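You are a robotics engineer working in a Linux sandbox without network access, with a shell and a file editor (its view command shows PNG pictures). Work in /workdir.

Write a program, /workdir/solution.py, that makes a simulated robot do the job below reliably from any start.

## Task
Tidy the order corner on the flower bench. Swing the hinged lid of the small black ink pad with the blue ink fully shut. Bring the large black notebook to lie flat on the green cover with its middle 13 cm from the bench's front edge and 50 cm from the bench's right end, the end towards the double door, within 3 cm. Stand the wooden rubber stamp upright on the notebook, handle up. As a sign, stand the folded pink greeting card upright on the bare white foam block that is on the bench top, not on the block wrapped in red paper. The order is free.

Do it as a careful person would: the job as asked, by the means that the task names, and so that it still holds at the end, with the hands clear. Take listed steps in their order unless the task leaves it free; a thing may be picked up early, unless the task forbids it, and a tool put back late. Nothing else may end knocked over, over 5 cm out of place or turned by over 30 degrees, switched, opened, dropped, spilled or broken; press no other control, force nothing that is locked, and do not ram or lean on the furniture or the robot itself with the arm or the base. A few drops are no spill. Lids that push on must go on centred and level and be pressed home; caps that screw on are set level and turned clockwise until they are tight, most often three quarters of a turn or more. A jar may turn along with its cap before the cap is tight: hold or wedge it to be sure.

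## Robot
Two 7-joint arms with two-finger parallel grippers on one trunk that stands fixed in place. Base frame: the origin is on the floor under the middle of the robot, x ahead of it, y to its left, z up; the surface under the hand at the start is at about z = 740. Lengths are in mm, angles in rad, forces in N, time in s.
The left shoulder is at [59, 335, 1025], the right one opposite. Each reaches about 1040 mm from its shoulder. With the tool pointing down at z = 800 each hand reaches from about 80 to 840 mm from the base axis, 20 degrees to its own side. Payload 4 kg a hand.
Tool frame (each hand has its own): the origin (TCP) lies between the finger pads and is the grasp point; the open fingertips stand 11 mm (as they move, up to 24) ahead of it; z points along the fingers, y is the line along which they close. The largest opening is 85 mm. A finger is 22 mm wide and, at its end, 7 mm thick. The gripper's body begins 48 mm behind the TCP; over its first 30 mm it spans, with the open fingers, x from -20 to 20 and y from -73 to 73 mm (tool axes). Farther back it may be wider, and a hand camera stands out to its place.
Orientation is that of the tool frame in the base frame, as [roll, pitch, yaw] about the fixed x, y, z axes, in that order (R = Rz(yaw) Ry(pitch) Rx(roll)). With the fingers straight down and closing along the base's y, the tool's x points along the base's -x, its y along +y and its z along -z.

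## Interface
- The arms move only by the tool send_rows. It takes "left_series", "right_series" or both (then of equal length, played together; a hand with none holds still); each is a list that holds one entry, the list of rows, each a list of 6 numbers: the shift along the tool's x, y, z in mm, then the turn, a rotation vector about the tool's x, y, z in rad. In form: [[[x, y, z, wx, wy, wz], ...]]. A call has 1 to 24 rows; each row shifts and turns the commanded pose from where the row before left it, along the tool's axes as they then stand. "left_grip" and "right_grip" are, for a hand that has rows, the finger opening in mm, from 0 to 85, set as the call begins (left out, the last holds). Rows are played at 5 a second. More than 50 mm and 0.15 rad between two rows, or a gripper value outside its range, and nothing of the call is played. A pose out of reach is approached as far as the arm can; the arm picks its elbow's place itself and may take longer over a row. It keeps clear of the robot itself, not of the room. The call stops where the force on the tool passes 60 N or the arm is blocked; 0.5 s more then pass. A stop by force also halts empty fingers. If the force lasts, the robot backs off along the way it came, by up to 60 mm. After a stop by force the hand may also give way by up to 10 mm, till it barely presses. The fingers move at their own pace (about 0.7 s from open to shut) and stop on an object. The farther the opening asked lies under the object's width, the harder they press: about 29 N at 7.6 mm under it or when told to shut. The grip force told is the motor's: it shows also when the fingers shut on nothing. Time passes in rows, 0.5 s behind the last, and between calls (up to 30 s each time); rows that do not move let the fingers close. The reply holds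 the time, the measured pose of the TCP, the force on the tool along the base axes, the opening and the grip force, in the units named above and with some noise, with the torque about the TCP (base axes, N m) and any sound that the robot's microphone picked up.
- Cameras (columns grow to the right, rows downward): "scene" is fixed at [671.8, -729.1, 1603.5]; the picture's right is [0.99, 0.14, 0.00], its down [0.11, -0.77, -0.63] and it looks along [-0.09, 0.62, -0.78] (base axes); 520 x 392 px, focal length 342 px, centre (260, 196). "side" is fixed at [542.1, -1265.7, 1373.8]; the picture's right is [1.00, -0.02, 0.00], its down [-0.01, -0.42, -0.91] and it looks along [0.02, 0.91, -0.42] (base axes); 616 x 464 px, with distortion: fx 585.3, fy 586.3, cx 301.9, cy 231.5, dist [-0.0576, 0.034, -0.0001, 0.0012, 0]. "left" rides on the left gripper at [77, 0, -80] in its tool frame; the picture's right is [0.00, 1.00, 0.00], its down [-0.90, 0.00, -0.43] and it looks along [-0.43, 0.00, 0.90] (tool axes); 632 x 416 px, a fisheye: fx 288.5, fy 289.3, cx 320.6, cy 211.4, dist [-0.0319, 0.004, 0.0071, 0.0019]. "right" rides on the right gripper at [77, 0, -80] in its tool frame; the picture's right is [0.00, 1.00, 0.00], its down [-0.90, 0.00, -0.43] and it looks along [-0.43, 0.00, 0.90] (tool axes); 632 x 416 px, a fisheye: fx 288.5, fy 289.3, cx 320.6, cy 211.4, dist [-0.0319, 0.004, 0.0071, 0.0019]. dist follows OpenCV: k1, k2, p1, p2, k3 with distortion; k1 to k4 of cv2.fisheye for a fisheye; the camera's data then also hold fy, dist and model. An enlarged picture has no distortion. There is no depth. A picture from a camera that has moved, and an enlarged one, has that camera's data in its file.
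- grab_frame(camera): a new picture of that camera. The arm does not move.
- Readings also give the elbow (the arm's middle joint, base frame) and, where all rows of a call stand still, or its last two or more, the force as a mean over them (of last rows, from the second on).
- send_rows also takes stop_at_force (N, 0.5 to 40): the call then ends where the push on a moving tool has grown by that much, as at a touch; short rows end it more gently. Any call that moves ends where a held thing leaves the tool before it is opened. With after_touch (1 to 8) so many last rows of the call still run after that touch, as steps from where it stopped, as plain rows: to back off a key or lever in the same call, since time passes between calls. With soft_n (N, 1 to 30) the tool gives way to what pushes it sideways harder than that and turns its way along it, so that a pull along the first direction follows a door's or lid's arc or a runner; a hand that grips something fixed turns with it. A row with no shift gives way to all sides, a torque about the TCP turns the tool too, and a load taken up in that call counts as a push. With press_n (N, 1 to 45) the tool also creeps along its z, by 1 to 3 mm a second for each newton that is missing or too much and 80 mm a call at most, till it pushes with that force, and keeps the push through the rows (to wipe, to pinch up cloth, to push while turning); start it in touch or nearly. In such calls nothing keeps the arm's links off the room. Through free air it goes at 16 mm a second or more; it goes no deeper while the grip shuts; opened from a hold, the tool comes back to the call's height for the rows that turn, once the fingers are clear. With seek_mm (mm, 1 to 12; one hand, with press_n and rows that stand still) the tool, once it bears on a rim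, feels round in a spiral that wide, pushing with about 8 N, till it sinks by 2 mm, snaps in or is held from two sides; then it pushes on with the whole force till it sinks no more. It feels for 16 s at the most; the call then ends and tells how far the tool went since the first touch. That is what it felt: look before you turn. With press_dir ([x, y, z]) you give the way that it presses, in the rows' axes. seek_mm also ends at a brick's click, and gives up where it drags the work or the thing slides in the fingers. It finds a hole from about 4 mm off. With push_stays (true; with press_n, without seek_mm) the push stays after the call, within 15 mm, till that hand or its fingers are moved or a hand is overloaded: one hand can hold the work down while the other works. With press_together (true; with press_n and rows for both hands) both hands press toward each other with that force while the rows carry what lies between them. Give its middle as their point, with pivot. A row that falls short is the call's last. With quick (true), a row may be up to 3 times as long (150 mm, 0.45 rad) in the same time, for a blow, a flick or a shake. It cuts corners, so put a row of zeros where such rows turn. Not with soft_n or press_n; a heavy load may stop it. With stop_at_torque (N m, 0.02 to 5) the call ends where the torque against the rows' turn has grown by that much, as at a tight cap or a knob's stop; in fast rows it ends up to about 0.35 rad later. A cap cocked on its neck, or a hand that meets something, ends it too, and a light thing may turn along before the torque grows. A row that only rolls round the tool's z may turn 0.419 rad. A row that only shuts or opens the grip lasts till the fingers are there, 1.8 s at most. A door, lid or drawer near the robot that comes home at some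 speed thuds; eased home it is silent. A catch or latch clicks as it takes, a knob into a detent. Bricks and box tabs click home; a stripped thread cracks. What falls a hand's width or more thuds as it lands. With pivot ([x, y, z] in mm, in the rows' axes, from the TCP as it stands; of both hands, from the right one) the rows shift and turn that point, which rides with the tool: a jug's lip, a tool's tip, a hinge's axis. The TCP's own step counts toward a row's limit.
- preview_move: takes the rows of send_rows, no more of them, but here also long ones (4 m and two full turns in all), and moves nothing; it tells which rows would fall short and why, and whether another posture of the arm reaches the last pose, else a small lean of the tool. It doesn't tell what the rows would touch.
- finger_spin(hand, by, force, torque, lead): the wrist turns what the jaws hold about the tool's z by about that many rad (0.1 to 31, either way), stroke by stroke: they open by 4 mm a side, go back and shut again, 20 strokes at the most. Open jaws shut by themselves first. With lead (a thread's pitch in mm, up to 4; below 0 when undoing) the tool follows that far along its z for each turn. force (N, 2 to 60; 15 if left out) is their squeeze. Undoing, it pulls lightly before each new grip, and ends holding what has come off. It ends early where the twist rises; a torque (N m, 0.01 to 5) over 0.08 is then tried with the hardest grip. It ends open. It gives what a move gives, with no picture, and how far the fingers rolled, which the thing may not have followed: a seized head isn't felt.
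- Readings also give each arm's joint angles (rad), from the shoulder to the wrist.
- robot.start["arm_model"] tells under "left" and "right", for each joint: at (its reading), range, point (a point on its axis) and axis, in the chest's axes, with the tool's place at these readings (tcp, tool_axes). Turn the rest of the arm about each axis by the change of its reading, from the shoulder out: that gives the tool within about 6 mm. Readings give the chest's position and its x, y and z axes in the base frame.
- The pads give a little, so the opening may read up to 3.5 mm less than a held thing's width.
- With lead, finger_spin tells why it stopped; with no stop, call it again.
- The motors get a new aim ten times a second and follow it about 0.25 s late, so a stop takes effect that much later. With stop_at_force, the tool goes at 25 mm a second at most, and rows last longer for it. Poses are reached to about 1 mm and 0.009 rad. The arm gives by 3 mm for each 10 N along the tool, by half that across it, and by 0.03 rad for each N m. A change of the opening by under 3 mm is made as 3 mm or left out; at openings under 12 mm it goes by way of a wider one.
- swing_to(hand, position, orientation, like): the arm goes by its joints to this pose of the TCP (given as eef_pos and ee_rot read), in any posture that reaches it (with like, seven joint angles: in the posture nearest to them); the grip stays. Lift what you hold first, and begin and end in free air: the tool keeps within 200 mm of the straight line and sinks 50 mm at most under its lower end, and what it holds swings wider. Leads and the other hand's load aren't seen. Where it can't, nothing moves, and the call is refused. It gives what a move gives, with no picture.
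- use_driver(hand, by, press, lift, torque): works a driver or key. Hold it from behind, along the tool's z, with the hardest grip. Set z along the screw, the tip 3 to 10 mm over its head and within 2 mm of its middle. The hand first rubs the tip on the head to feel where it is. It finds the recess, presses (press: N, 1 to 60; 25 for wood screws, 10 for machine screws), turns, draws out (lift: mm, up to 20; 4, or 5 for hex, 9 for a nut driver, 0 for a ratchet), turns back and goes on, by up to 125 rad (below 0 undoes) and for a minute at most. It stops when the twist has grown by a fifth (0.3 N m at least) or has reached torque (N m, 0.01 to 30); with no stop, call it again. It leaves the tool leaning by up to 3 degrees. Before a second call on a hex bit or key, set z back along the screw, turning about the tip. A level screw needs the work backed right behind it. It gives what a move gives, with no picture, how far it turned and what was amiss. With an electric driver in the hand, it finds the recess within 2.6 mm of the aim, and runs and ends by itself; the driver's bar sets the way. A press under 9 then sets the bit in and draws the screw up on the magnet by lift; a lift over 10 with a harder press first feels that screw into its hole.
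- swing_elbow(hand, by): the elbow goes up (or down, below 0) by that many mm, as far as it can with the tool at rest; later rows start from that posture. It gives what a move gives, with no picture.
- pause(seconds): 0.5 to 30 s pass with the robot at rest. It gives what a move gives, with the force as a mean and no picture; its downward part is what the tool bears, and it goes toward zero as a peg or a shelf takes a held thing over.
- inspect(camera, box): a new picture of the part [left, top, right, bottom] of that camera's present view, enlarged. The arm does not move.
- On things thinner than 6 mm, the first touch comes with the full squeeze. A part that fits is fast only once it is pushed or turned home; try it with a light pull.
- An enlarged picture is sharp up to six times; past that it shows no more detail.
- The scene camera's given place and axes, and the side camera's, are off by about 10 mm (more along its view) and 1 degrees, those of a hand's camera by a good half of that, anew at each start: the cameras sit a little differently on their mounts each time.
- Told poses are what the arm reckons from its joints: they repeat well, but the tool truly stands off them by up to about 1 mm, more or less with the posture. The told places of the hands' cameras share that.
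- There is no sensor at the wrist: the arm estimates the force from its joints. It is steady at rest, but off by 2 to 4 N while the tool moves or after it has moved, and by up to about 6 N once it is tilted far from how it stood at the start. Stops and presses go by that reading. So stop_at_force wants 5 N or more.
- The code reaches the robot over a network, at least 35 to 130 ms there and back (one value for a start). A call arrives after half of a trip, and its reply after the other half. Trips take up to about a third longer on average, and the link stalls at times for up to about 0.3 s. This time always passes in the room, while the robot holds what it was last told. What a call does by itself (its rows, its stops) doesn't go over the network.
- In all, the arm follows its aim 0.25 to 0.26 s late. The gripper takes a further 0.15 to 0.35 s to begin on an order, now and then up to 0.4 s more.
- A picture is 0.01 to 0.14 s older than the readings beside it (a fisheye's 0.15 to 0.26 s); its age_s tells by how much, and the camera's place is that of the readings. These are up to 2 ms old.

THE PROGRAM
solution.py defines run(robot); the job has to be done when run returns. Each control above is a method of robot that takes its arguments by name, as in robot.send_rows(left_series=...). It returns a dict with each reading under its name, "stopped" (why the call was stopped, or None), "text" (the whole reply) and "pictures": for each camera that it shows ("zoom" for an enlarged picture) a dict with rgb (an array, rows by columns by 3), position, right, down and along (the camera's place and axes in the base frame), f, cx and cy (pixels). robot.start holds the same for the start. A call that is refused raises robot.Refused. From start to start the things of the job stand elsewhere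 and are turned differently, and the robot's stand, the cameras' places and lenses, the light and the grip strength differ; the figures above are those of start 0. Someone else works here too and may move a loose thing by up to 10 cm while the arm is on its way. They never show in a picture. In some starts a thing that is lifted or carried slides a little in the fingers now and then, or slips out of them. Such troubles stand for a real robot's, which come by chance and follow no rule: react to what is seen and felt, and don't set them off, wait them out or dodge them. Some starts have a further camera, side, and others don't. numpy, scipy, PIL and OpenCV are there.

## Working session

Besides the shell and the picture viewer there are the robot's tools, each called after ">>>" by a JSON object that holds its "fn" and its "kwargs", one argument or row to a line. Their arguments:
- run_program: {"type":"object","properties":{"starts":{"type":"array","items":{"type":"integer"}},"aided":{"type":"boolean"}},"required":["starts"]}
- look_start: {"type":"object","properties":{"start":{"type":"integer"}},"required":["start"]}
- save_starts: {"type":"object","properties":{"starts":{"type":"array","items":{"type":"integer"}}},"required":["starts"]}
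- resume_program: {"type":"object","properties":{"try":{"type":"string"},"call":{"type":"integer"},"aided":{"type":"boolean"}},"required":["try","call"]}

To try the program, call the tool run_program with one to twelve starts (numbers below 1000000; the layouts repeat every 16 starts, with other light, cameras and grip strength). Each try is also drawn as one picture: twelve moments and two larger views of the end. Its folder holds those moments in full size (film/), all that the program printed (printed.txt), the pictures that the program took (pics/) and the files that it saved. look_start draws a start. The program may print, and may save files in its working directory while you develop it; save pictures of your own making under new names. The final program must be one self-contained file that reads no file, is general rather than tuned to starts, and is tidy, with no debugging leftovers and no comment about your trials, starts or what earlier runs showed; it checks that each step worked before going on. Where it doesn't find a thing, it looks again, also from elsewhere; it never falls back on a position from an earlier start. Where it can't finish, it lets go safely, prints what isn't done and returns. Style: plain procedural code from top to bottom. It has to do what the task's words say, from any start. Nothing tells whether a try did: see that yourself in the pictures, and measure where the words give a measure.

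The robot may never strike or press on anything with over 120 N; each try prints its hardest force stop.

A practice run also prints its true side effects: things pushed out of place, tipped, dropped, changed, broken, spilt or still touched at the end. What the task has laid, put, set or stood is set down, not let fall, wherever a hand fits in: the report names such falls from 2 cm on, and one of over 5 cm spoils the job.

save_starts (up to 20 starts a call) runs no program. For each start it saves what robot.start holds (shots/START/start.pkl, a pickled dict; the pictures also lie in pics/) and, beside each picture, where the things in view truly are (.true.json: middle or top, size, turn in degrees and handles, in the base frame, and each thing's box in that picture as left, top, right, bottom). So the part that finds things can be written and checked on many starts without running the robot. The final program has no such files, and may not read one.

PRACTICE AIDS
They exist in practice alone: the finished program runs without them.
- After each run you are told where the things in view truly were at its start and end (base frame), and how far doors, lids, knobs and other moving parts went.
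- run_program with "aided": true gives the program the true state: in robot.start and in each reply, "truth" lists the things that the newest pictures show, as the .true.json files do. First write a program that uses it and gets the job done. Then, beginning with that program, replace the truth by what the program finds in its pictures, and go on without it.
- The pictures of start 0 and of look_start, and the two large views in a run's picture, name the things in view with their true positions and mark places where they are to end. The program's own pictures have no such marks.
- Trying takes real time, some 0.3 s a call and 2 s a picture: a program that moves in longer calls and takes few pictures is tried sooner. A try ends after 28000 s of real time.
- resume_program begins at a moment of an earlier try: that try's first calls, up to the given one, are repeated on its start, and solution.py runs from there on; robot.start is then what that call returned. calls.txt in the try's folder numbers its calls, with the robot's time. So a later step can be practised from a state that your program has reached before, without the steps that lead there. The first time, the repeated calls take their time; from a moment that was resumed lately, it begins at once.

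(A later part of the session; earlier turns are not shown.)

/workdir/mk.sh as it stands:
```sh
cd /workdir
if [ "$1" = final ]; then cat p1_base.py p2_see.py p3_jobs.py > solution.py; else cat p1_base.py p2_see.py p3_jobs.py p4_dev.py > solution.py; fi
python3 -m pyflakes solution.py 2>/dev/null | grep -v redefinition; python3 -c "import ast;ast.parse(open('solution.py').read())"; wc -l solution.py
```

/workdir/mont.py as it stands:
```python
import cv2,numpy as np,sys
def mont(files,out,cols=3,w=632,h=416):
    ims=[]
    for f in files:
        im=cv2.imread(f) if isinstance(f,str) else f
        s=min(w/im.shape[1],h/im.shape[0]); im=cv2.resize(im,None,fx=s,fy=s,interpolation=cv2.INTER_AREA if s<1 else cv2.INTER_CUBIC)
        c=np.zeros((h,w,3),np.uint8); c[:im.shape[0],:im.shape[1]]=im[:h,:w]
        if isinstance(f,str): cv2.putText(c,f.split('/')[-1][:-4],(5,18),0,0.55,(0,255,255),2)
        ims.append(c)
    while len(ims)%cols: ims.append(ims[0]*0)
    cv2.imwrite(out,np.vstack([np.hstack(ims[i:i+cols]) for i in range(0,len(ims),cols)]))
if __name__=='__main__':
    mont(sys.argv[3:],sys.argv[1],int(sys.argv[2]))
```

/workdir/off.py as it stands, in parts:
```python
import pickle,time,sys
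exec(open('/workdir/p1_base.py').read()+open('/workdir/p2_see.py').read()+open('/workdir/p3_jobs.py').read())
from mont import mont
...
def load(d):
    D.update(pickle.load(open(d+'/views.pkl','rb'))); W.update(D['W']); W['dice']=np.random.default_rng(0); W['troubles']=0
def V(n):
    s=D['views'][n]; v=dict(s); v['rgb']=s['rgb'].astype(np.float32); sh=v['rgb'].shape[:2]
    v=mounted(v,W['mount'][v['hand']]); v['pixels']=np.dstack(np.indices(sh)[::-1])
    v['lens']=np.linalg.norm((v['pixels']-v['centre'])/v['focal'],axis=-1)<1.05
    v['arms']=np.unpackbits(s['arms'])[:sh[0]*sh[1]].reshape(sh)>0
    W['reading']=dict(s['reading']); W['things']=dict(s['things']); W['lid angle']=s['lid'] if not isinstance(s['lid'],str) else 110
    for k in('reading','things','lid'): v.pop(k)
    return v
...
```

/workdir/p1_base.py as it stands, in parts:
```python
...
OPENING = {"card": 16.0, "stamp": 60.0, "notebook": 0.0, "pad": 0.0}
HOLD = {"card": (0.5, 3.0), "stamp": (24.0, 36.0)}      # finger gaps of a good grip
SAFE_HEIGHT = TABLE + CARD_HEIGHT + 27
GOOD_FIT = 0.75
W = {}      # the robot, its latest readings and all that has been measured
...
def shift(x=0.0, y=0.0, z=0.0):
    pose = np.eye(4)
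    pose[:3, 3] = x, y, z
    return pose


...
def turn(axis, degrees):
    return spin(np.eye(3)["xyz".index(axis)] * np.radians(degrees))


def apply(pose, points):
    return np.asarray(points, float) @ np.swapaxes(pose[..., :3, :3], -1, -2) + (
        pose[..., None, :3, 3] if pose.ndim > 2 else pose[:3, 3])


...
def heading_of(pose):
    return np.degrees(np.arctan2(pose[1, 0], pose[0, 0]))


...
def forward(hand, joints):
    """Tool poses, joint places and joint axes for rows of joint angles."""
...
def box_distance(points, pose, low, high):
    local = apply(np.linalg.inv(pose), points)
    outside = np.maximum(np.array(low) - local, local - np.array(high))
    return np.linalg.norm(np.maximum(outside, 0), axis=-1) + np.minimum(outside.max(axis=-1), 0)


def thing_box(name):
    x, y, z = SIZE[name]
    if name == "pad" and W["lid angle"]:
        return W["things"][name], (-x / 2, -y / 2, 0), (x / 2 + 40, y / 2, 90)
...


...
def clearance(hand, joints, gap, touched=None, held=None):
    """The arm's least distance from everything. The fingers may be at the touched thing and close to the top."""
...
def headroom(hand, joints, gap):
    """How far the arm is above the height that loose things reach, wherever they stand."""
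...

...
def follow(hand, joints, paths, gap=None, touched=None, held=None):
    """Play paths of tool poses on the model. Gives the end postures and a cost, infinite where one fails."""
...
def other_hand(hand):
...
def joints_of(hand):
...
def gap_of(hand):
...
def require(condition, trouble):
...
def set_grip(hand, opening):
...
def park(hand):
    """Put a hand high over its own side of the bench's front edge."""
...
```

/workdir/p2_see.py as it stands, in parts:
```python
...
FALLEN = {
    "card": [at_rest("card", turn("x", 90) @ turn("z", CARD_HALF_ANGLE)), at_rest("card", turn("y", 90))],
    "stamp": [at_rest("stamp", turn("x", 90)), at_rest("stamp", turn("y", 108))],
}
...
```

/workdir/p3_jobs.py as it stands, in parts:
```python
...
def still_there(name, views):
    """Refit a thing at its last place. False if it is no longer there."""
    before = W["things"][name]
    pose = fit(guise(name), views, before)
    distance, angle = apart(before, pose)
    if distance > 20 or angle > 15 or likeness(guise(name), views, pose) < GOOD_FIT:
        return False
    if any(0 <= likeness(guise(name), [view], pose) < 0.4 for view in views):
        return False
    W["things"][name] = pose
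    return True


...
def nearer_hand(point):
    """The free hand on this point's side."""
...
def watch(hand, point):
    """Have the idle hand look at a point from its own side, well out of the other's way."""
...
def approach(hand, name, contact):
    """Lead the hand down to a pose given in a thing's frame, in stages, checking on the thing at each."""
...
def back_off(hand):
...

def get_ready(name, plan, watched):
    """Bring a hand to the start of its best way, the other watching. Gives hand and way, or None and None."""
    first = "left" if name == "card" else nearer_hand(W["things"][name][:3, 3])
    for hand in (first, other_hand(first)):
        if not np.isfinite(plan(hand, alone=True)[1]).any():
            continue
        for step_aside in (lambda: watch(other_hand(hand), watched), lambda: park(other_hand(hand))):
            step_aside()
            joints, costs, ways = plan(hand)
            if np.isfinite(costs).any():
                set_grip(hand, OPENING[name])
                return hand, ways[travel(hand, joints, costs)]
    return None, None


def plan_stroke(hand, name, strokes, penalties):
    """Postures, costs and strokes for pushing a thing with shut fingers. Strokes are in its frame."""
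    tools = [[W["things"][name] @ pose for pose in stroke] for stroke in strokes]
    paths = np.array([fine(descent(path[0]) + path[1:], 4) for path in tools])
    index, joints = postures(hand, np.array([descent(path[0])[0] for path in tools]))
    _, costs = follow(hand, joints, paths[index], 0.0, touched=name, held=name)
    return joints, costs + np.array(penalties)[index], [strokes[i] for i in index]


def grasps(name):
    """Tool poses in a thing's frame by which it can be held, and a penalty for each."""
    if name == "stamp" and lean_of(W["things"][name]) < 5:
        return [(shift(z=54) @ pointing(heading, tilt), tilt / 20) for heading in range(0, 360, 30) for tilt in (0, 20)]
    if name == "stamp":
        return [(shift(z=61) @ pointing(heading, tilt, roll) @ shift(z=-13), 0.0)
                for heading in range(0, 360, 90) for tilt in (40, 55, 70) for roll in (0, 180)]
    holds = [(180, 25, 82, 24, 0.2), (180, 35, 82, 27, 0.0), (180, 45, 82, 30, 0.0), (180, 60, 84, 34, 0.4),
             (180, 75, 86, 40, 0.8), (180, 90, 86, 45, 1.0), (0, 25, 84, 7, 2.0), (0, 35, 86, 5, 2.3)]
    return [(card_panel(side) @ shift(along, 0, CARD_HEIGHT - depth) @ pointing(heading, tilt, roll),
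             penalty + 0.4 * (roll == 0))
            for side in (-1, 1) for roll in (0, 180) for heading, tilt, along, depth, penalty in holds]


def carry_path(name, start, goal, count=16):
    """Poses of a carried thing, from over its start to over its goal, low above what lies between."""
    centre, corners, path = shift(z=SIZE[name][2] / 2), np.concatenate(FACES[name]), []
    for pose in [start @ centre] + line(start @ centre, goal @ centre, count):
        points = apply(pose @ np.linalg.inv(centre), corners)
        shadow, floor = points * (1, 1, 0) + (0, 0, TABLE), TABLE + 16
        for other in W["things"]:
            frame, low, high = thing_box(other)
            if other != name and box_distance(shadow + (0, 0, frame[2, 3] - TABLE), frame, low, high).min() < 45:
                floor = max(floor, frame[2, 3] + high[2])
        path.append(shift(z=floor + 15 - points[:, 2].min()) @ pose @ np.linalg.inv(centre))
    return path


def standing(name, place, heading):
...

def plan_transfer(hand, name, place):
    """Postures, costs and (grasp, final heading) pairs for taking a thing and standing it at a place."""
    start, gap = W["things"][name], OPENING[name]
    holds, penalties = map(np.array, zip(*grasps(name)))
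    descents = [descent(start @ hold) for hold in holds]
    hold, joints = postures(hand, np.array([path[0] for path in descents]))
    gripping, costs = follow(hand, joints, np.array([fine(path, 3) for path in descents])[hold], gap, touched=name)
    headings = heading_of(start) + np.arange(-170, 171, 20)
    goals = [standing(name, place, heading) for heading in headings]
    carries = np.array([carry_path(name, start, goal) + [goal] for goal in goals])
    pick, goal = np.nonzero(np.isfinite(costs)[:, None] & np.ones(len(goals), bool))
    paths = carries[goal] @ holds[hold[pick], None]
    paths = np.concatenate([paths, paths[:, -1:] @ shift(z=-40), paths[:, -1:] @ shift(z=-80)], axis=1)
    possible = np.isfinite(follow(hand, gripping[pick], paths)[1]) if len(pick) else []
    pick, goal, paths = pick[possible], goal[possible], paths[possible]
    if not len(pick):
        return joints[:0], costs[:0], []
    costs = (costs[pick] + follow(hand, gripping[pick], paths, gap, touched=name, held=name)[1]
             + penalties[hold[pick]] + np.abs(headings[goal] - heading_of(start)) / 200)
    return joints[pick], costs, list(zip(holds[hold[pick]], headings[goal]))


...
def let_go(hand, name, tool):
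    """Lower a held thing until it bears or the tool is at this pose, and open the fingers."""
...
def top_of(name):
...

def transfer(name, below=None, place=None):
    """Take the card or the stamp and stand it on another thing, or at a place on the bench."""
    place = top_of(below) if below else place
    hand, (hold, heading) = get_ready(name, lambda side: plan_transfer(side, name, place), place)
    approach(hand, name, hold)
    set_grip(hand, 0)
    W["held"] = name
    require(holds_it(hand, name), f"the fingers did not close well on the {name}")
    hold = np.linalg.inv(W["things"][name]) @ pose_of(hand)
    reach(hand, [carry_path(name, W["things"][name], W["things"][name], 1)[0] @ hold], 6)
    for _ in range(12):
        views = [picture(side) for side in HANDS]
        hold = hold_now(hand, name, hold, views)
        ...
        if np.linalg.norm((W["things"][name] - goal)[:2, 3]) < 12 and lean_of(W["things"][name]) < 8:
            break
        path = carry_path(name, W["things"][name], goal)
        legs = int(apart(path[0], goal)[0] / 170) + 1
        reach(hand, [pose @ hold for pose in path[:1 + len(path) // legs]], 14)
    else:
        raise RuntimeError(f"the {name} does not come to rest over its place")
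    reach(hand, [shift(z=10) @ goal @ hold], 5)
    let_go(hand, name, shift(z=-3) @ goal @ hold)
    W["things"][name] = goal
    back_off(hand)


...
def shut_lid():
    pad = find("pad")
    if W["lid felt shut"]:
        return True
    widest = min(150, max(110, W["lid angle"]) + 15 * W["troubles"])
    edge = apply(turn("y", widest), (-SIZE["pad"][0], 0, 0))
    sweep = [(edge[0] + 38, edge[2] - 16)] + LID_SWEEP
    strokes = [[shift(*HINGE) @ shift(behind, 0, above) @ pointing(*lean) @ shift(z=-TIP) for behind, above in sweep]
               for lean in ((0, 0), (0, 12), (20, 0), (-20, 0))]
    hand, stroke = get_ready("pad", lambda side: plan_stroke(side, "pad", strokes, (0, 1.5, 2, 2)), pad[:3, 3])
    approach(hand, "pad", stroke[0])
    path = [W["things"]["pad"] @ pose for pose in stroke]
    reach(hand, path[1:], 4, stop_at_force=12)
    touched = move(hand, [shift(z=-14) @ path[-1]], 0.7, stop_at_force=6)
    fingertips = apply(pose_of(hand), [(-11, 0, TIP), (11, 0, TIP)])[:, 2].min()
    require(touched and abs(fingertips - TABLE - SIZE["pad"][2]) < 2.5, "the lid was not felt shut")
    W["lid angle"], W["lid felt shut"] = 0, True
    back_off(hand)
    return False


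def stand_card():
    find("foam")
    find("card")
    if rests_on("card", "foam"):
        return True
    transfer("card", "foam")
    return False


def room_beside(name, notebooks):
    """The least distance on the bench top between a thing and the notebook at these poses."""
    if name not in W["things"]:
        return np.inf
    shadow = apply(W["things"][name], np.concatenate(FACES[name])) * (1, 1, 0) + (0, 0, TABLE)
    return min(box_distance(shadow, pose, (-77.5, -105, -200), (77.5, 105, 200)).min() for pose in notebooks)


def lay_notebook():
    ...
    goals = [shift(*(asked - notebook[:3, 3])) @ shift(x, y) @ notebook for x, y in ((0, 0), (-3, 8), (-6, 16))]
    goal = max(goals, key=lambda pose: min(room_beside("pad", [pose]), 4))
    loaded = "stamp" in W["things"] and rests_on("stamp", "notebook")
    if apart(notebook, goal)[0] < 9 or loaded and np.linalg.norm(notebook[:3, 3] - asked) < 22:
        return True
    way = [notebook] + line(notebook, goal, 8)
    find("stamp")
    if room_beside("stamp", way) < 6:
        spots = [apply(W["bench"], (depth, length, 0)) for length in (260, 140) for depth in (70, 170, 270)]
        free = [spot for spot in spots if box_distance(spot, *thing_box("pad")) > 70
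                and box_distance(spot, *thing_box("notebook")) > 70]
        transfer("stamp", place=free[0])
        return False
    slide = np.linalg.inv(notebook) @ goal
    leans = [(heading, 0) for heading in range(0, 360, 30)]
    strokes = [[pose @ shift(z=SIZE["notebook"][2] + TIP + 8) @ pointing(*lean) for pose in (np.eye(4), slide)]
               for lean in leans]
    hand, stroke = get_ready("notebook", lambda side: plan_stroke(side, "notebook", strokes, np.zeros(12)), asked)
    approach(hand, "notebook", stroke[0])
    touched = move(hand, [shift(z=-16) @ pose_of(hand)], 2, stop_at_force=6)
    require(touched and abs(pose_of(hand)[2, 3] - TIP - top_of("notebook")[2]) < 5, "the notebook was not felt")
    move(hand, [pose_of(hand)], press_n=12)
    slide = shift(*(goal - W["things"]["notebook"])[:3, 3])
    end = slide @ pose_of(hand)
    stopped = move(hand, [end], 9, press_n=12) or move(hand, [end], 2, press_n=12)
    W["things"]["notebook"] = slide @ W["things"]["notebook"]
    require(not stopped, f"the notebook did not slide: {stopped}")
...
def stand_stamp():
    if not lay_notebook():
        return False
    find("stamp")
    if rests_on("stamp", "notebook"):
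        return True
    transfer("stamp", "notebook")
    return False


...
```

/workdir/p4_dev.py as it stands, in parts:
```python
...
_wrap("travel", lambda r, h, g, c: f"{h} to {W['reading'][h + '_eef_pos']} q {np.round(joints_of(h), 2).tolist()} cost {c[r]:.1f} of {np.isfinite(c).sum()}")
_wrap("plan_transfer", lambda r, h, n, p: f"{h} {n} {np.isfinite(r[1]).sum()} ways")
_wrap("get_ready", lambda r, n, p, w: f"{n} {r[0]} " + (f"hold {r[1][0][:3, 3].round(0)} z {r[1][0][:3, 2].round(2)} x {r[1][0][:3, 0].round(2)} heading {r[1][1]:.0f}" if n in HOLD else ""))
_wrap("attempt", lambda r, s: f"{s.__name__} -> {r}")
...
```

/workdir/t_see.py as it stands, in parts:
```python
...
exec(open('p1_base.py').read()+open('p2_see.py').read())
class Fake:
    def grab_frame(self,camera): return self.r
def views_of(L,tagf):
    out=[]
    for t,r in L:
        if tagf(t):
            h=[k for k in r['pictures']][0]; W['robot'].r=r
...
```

```bash
cd /workdir; python3 - <<'EOF'
s=open('p3_jobs.py').read()
a=s.index('def get_ready'); b=s.index('def plan_stroke')
s=s[:a]+'''def get_ready(name, plan, watched):
    """Bring a hand to the start of its best way, the other watching. Gives hand and way, or None and None."""
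    first = "left" if name == "card" else nearer_hand(W["things"][name][:3, 3])
    for hand, watching in ((first, True), (first, False), (other_hand(first), True)):
        if watching:
            watch(other_hand(hand), watched)
        else:
            park(other_hand(hand))
        joints, costs, ways = plan(hand)
        if np.isfinite(costs).any():
            set_grip(hand, OPENING[name])
            return hand, ways[travel(hand, joints, costs)]
    return None, None


'''+s[b:]
s=s.replace('''    holds = [(180, 25, 82, 24, 0.2),''','''    holds = [(180, 0, 80, 24, 0.6), (180, 15, 80, 24, 0.4), (180, 25, 82, 25, 0.2),''')
s=s.replace('''(180, 45, 82, 30, 0.0), (180, 60, 84, 34, 0.4),
             (180, 75, 86, 40, 0.8), (180, 90, 86, 45, 1.0), (0, 25, 84, 7, 2.0), (0, 35, 86, 5, 2.3)]''','''
             (180, 45, 82, 30, 0.0), (180, 60, 84, 34, 0.4), (180, 75, 86, 40, 0.8), (180, 90, 86, 45, 1.0),
             (0, 12, 82, 20, 1.0), (0, 25, 84, 12, 2.5)]''').replace("(180, 35, 82, 27, 0.0), \n","(180, 35, 82, 27, 0.0),\n")
s=s.replace("path.append(shift(z=floor + 15 - points[:, 2].min())","path.append(shift(z=floor + CARRY_HEIGHT[name] - points[:, 2].min())")
s=s.replace('''def plan_transfer(hand, name, place):
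    """Postures, costs and (grasp, final heading) pairs for taking a thing and standing it at a place."""''','''def plan_transfer(hand, name, place, facing):
    """Postures, costs and (grasp, final heading) pairs for taking a thing and standing it at a place."""''')
s=s.replace('''    costs = (costs[pick] + follow(hand, gripping[pick], paths, gap, touched=name, held=name)[1]
             + penalties[hold[pick]] + np.abs(headings[goal] - heading_of(start)) / 200)
''','''    turned = np.abs(headings - heading_of(start)) / 200
    if facing is not None:
        turned += np.abs((headings - facing + 180) % 360 - 180) / 20
    costs = (costs[pick] + follow(hand, gripping[pick], paths, gap, touched=name, held=name)[1]
             + penalties[hold[pick]] + turned[goal])
''')
s=s.replace('''def transfer(name, below=None, place=None):
    """Take the card or the stamp and stand it on another thing, or at a place on the bench."""
    place = top_of(below) if below else place
    hand, (hold, heading) = get_ready(name, lambda side: plan_transfer(side, name, place), place)
''','''def free_spot(name, shunned=()):
    """The nearest place on the front of the bench that has room around it."""
    spots = apply(W["bench"], [(depth, length, 0) for depth in (110, 160, 210) for length in range(100, 941, 30)])
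    boxes = [thing_box(other) for other in W["things"] if other != name] + list(shunned)
    room = np.min([box_distance(spots, *box) for box in boxes], axis=0)
    return spots[np.argmin(np.linalg.norm(spots - W["things"][name][:3, 3], axis=1) + 20 * np.maximum(90 - room, 0))]


def transfer(name, below=None, place=None, facing=None):
    """Take the card or the stamp and stand it on another thing or at a place. False if there is no way to."""
    place = top_of(below) if below else place
    hand, way = get_ready(name, lambda side: plan_transfer(side, name, place, facing), place)
    if not hand:
        return False
    hold, heading = way
''')
s=s.replace('''    let_go(hand, name, shift(z=-3) @ goal @ hold)
    W["things"][name] = goal
    back_off(hand)
''','''    let_go(hand, name, shift(z=-2) @ goal @ hold)
    W["things"][name] = goal
    back_off(hand)
    return True
''')
s=s.replace('''    approach(hand, "pad", stroke[0])''','''    require(hand, "no hand can get at the lid")
    approach(hand, "pad", stroke[0])''')
s=s.replace('''    approach(hand, "notebook", stroke[0])''','''    require(hand, "no hand can get at the notebook")
    approach(hand, "notebook", stroke[0])''')
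s=s.replace('''    transfer("card", "foam")
''','''    moved = transfer("card", "foam") or transfer("card", place=free_spot("card"), facing=180)
    require(moved, "no hand can get at the card")
''')
s=s.replace('''    transfer("stamp", "notebook")
''','''    moved = transfer("stamp", "notebook") or transfer("stamp", place=free_spot("stamp"))
    require(moved, "no hand can get at the stamp")
''')
a=s.index('        spots = [apply(W["bench"], (depth, length, 0)) for length in (260, 140)'); b=s.index('        return False\n    slide = np.linalg.inv')
s=s[:a]+'''        swept = [(pose, *thing_box("notebook")[1:]) for pose in way]
        require(transfer("stamp", place=free_spot("stamp", swept)), "the stamp is in the notebook's way")
'''+s[b:]
s=s.replace('''box_distance(shadow, pose, (-77.5, -105, -200), (77.5, 105, 200)).min()''','''box_distance(shadow, pose, (-80, -105, -200), (80, 105, 200)).min()''')
open('p3_jobs.py','w').write(s)
s=open('p1_base.py').read()
s=s.replace('''SAFE_HEIGHT =''','''CARRY_HEIGHT = {"card": 28.0, "stamp": 20.0}           # above what they pass over
SAFE_HEIGHT =''')
open('p1_base.py','w').write(s)
s=open('p4_dev.py').read()
s=s.replace("lambda r, h, n, p: f\"{h} {n}","lambda r, h, n, p, f: f\"{h} {n}").replace('if n in HOLD else ""','if n in HOLD and r[0] else ""')
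open('p4_dev.py','w').write(s)
EOF
cat > t_plan.py <<'EOF'
from off import *
mode=sys.argv[1]; N=int(sys.argv[2])
load('runs/008_start10'); V(18); base=dict(W['things']); bench=W['bench']; rng=np.random.default_rng(int(sys.argv[3]))
W['at work']=None; W['lid angle']=0
def fake_travel(hand,goals,costs):
    b=int(np.argmin(costs+0.2*(np.abs(goals-joints_of(hand))*(1,1,1,1,.5,.5,.25)).sum(1))); require(np.isfinite(costs[b]),'no way')
    W['reading'][hand+'_joint angles']=goals[b]; P=forward(hand,goals[b][None])[0][0]; W['reading'][hand+'_eef_pos']=P[:3,3]; W['reading'][hand+'_ee_rot']=Rotation.from_matrix(P[:3,:3]).as_euler('xyz'); return b
travel=fake_travel; set_grip=lambda *a:None
for k in range(N):
    V(0); W['lid angle']=0
    off=shift(*rng.choice([-50,0,50],2)); W['bench']=off@bench; W['things']={n:off@p for n,p in base.items()}
    name='card' if 'card' in mode else 'stamp'
    if name=='card':
        W['things']['notebook']=off@shift(500,-20,740)@turn('z',-60)
        xy=(rng.uniform(430,690),rng.uniform(200,600)) if 'fall' not in mode else (rng.uniform(460,640),rng.uniform(230,560))
    else:
        W['things']['notebook']=off@shift(512,-30,740)@turn('z',-60); W['things']['card']=off@shift(859,276,786)
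        while 1:
            xy=(rng.uniform(405,690),rng.uniform(-515,-170))
            if box_distance(apply(off,(*xy,745)),*thing_box('pad'))>35: break
    h=rng.uniform(-180,180); rest=np.eye(4)
    if 'fall' in mode:
        rest=FALLEN[name][int(mode[-1])]
        if name=='card' and rng.random()<.5: rest=rest@shift(z=148)@turn('x',180)
    W['things'][name]=off@shift(*xy,740)@turn('z',h)@rest; below='foam' if name=='card' else 'notebook'; t0=time.time(); out=[]
    for step in range(3):
        try:
            pl=top_of(below); hand,way=get_ready(name,lambda s:plan_transfer(s,name,pl,None),pl)
            if hand: out.append('OK %s z%s'%(hand,way[0][:3,2].round(1))); break
            pl=free_spot(name); hand,way=get_ready(name,lambda s:plan_transfer(s,name,pl,180 if name=='card' else None),pl)
        except RuntimeError as e: out.append('ERR '+str(e)); break
        if not hand: out.append('NONE'); break
        out.append('aside %s h%.0f'%(hand,way[1])); W['things'][name]=standing(name,pl,way[1]); park(hand)
    if not out[0].startswith('OK') or k<3: print(off[:2,3],np.round(xy),round(h),out,'%.0fs'%(time.time()-t0),flush=True)
print(mode,'done',N)
EOF
(python3 t_plan.py card 60 1 > v/p1.txt &  python3 t_plan.py stamp 20 1 > v/p2.txt;  python3 t_plan.py stampfall0 12 1 >> v/p2.txt; python3 t_plan.py stampfall1 12 1 >> v/p2.txt; wait); cat v/p1.txt v/p2.txt
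```

```text
Traceback (most recent call last):
  File "/workdir/t_plan.py", line 28, in <module>
    pl=top_of(below); hand,way=get_ready(name,lambda s:plan_transfer(s,name,pl,None),pl)
                               ~~~~~~~~~^^^^^^^^^^^^^^^^^^^^^^^^^^^^^^^^^^^^^^^^^^^^^^^^
  File "<string>", line 927, in get_ready
  File "<string>", line 867, in watch
  File "<string>", line 358, in place_hand
  File "<string>", line 344, in travel
  File "<string>", line 270, in call
KeyError: 'robot'
Traceback (most recent call last):
  File "/workdir/t_plan.py", line 28, in <module>
    pl=top_of(below); hand,way=get_ready(name,lambda s:plan_transfer(s,name,pl,None),pl)
                               ~~~~~~~~~^^^^^^^^^^^^^^^^^^^^^^^^^^^^^^^^^^^^^^^^^^^^^^^^
  File "<string>", line 927, in get_ready
  File "<string>", line 867, in watch
  File "<string>", line 358, in place_hand
  File "<string>", line 344, in travel
  File "<string>", line 270, in call
KeyError: 'robot'
Traceback (most recent call last):
  File "/workdir/t_plan.py", line 28, in <module>
    pl=top_of(below); hand,way=get_ready(name,lambda s:plan_transfer(s,name,pl,None),pl)
                               ~~~~~~~~~^^^^^^^^^^^^^^^^^^^^^^^^^^^^^^^^^^^^^^^^^^^^^^^^
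  File "<string>", line 927, in get_ready
  File "<string>", line 867, in watch
  File "<string>", line 358, in place_hand
  File "<string>", line 344, in travel
  File "<string>", line 270, in call
KeyError: 'robot'
Traceback (most recent call last):
  File "/workdir/t_plan.py", line 28, in <module>
    pl=top_of(below); hand,way=get_ready(name,lambda s:plan_transfer(s,name,pl,None),pl)
                               ~~~~~~~~~^^^^^^^^^^^^^^^^^^^^^^^^^^^^^^^^^^^^^^^^^^^^^^^^
  File "<string>", line 927, in get_ready
  File "<string>", line 867, in watch
  File "<string>", line 358, in place_hand
  File "<string>", line 344, in travel
  File "<string>", line 270, in call
KeyError: 'robot'
```

```bash
cd /workdir; python3 - <<'EOF'
s=open('t_plan.py').read()
a=s.index('def fake_travel'); b=s.index('for k in range(N)')
s=s[:a]+'''class Fake:
    def swing_to(self,hand,position,like,orientation): return {'stopped':None,hand+'_joint angles':like,hand+'_eef_pos':position,hand+'_ee_rot':orientation}
    def pause(self,seconds): return {}
    def send_rows(self,**a): return {k[:-4]+'finger_gap':v for k,v in a.items() if k.endswith('grip')}
W['robot']=Fake()
'''+s[b:]
open('t_plan.py','w').write(s)
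EOF
(python3 t_plan.py card 60 1 > v/p1.txt &  python3 t_plan.py stamp 20 1 > v/p2.txt;  python3 t_plan.py stampfall0 12 1 >> v/p2.txt; python3 t_plan.py stampfall1 12 1 >> v/p2.txt; wait); cat v/p1.txt v/p2.txt
```

```text
[0. 0.] [677. 258.] 162 ['OK left z[-0.4 -0.1 -0.9]'] 2s
[-50. -50.] [540. 531.] -33 ['OK left z[-0.4  0.1 -0.9]'] 2s
[0. 0.] [437. 501.] 14 ['OK left z[-0.4  0.1 -0.9]'] 1s
[ 50. -50.] [635. 321.] -17 ['ERR no clear way for the left hand'] 1s
[  0. -50.] [432. 458.] 79 ['ERR no clear way for the left hand'] 2s
[50. 50.] [681. 260.] -6 ['ERR no clear way for the left hand'] 1s
[50.  0.] [669. 476.] 0 ['ERR no clear way for the left hand'] 1s
[ 50. -50.] [687. 503.] -50 ['ERR no clear way for the left hand'] 1s
[50.  0.] [529. 353.] 1 ['ERR no clear way for the left hand'] 1s
[0. 0.] [628. 211.] -19 ['ERR no clear way for the left hand'] 1s
[  0. -50.] [678. 262.] 4 ['ERR no clear way for the left hand'] 2s
card done 60
[0. 0.] [ 676. -465.] 162 ['OK right z[-0.  0. -1.]'] 3s
[-50. -50.] [ 413. -255.] 14 ['OK right z[-0.3  0.  -0.9]'] 3s
[ 50. -50.] [ 630. -410.] -17 ['OK right z[ 0. -0. -1.]'] 3s
stamp done 20
[0. 0.] [ 676. -465.] 162 ['NONE'] 2s
[-50. -50.] [ 413. -255.] 14 ['OK right z[-0.  -0.6 -0.8]'] 1s
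[ 50. -50.] [ 630. -410.] -17 ['OK right z[-0.  -0.8 -0.6]'] 1s
[0. 0.] [ 666. -501.] 10 ['NONE'] 2s
[50.  0.] [ 620. -464.] 115 ['NONE'] 2s
stampfall0 done 12
[0. 0.] [ 676. -465.] 162 ['OK right z[ 0.9  0.  -0.3]'] 1s
[-50. -50.] [ 413. -255.] 14 ['OK right z[ 0.9  0.  -0.3]'] 1s
[ 50. -50.] [ 630. -410.] -17 ['NONE'] 2s
[50. 50.] [ 484. -460.] 169 ['aside left h-21', 'OK right z[ 0. -0. -1.]'] 6s
[0. 0.] [ 666. -501.] 10 ['NONE'] 2s
[-50.   0.] [ 479. -225.] 3 ['NONE'] 2s
stampfall1 done 12
```

```bash
cd /workdir; python3 - <<'EOF'
s=open('t_plan.py').read()
s=s.replace("W['robot']=Fake()","""W['robot']=Fake()
import off as _o
_r=_o.route
def dbg(hand,goal):
    r=_r(hand,goal)
    if r is None and len(sys.argv)>4:
        st=joints_of(hand); way=st+np.linspace(0,1,13)[:,None]*(goal-st)
        print('  fail',st.round(1),goal.round(1),clearance(hand,way,gap_of(hand)).round(),headroom(hand,way,gap_of(hand)).round())
    return r
_o.route=dbg
""")
open('t_plan.py','w').write(s)
EOF
python3 t_plan.py card 22 1 d | uniq -c | head -20
```

```text
      1 [0. 0.] [677. 258.] 162 ['OK left z[-0.4 -0.1 -0.9]'] 2s
      1 [-50. -50.] [540. 531.] -33 ['OK left z[-0.4  0.1 -0.9]'] 2s
      1 [0. 0.] [437. 501.] 14 ['OK left z[-0.4  0.1 -0.9]'] 1s
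      1 [ 50. -50.] [635. 321.] -17 ['ERR no clear way for the left hand'] 1s
      1 [  0. -50.] [432. 458.] 79 ['ERR no clear way for the left hand'] 2s
      1 [50. 50.] [681. 260.] -6 ['ERR no clear way for the left hand'] 1s
      1 card done 22
```

```bash
cd /workdir; sed -i 's/(other_hand(first), True))/(other_hand(first), False))/' p3_jobs.py; (python3 t_plan.py card 100 1 > v/p1.txt &  python3 t_plan.py cardfall0 40 1 > v/p2.txt;  python3 t_plan.py cardfall1 10 1 >> v/p2.txt; wait); cat v/p1.txt v/p2.txt
```

```text
[0. 0.] [677. 258.] 162 ['OK left z[-0.4 -0.1 -0.9]'] 2s
[-50. -50.] [540. 531.] -33 ['OK left z[-0.4  0.1 -0.9]'] 2s
[0. 0.] [437. 501.] 14 ['OK left z[-0.4  0.1 -0.9]'] 1s
[ 50. -50.] [635. 321.] -17 ['aside left h-187', 'OK left z[-0.6  0.2 -0.8]'] 5s
[  0. -50.] [432. 458.] 79 ['aside left h169', 'OK left z[-0.4  0.1 -0.9]'] 6s
[50. 50.] [681. 260.] -6 ['aside left h-176', 'OK left z[-0.6 -0.2 -0.8]'] 4s
[50.  0.] [669. 476.] 0 ['aside left h170', 'OK left z[-0.6  0.2 -0.8]'] 5s
[ 50. -50.] [687. 503.] -50 ['aside left h-180', 'OK left z[-0.6  0.2 -0.8]'] 5s
[50.  0.] [529. 353.] 1 ['aside left h171', 'OK left z[-0.6  0.2 -0.8]'] 5s
[0. 0.] [628. 211.] -19 ['aside left h-169', 'OK left z[-0.4  0.1 -0.9]'] 5s
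[  0. -50.] [678. 262.] 4 ['aside left h174', 'OK left z[-0.4  0.1 -0.9]'] 5s
[50.  0.] [454. 453.] 42 ['aside left h172', 'OK left z[-0.6  0.2 -0.8]'] 5s
[ 50. -50.] [573. 423.] 0 ['aside left h170', 'OK left z[-0.6  0.2 -0.8]'] 5s
[ 0. 50.] [443. 531.] 113 ['aside left h183', 'OK left z[-0.4  0.1 -0.9]'] 5s
card done 100
[0. 0.] [631. 278.] 162 ['OK left z[-0.6  0.2 -0.8]'] 1s
[50.  0.] [609. 365.] 18 ['NONE'] 1s
[50. 50.] [557. 339.] 104 ['OK left z[-0.8  0.2 -0.5]'] 1s
[0. 0.] [481. 436.] 100 ['NONE'] 1s
[50. 50.] [467. 404.] -15 ['NONE'] 1s
[  0. -50.] [614. 514.] 136 ['NONE'] 2s
[  0. -50.] [461. 443.] 79 ['NONE'] 1s
[ 50. -50.] [499. 441.] 110 ['NONE'] 1s
[ 50. -50.] [581. 533.] 118 ['NONE'] 2s
[-50. -50.] [609. 284.] -45 ['NONE'] 2s
[0. 0.] [538. 516.] 48 ['NONE'] 2s
[-50. -50.] [473. 315.] 95 ['NONE'] 2s
[ 50. -50.] [528. 369.] 59 ['NONE'] 2s
[-50.   0.] [611. 470.] -49 ['NONE'] 2s
[ 50. -50.] [564. 551.] 99 ['NONE'] 2s
[50. 50.] [567. 533.] 68 ['NONE'] 2s
[-50.  50.] [513. 484.] 9 ['NONE'] 2s
[0. 0.] [635. 436.] 70 ['NONE'] 1s
[50. 50.] [525. 442.] -43 ['NONE'] 2s
[ 0. 50.] [540. 299.] 146 ['NONE'] 3s
[ 50. -50.] [640. 317.] 126 ['NONE'] 2s
cardfall0 done 40
[0. 0.] [631. 278.] 162 ['NONE'] 2s
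[50.  0.] [609. 365.] 18 ['NONE'] 2s
[50. 50.] [557. 339.] 104 ['NONE'] 2s
[-50.   0.] [484. 363.] -107 ['NONE'] 2s
[-50.  50.] [510. 390.] 173 ['NONE'] 2s
[-50.  50.] [557. 321.] -122 ['NONE'] 2s
[0. 0.] [481. 436.] 100 ['NONE'] 2s
[50. 50.] [467. 404.] -15 ['NONE'] 2s
[0. 0.] [613. 426.] -86 ['NONE'] 2s
[0. 0.] [552. 478.] -127 ['NONE'] 2s
cardfall1 done 10
```

```bash
cd /workdir; sh mk.sh; cat > ev.py <<'EOF'
# events in the traces of a run: troubles, slides, true jumps
import sys,re,glob
for d in sorted(glob.glob('runs/%s_*'%sys.argv[1]),key=lambda s:int(s.split('start')[1])):
    out=[]; last=''
    for l in open(d+'/trace.txt'):
        l=re.sub(' +',' ',l.strip())
        m=re.search(r'hold_now (\w+) .*? ([\d.]+) (\(.*\)) slid \[(.*)\] ([\d.]+)deg',l)
        if m:
            s=[float(x) for x in m[4].split()]
            if max(map(abs,s))>6 or float(m[5])>4 or float(m[2])<0.8: out.append(l[:120])
        elif 'TROUBLE' in l or ' False [' in l and 'still_there pad' not in l or 'calibrate' in l and 'False' in l or ' 0 ways' in l: out.append(l[:130])
        elif 'detect' in l and float(l.split()[0])>90 or 'detect' in l and 'rests1' in l and float(re.search(r'rests1 (\S+)',l)[1])<0.88: out.append(l[:110])
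        elif 'STOP' in l and "'stop_at_force': 6" not in l: out.append(l[:150])
    print('==',d); print(*out[:int(sys.argv[2]) if len(sys.argv)>2 else 14],sep='\n') if out else 0
EOF
```

```text
1279 solution.py
```

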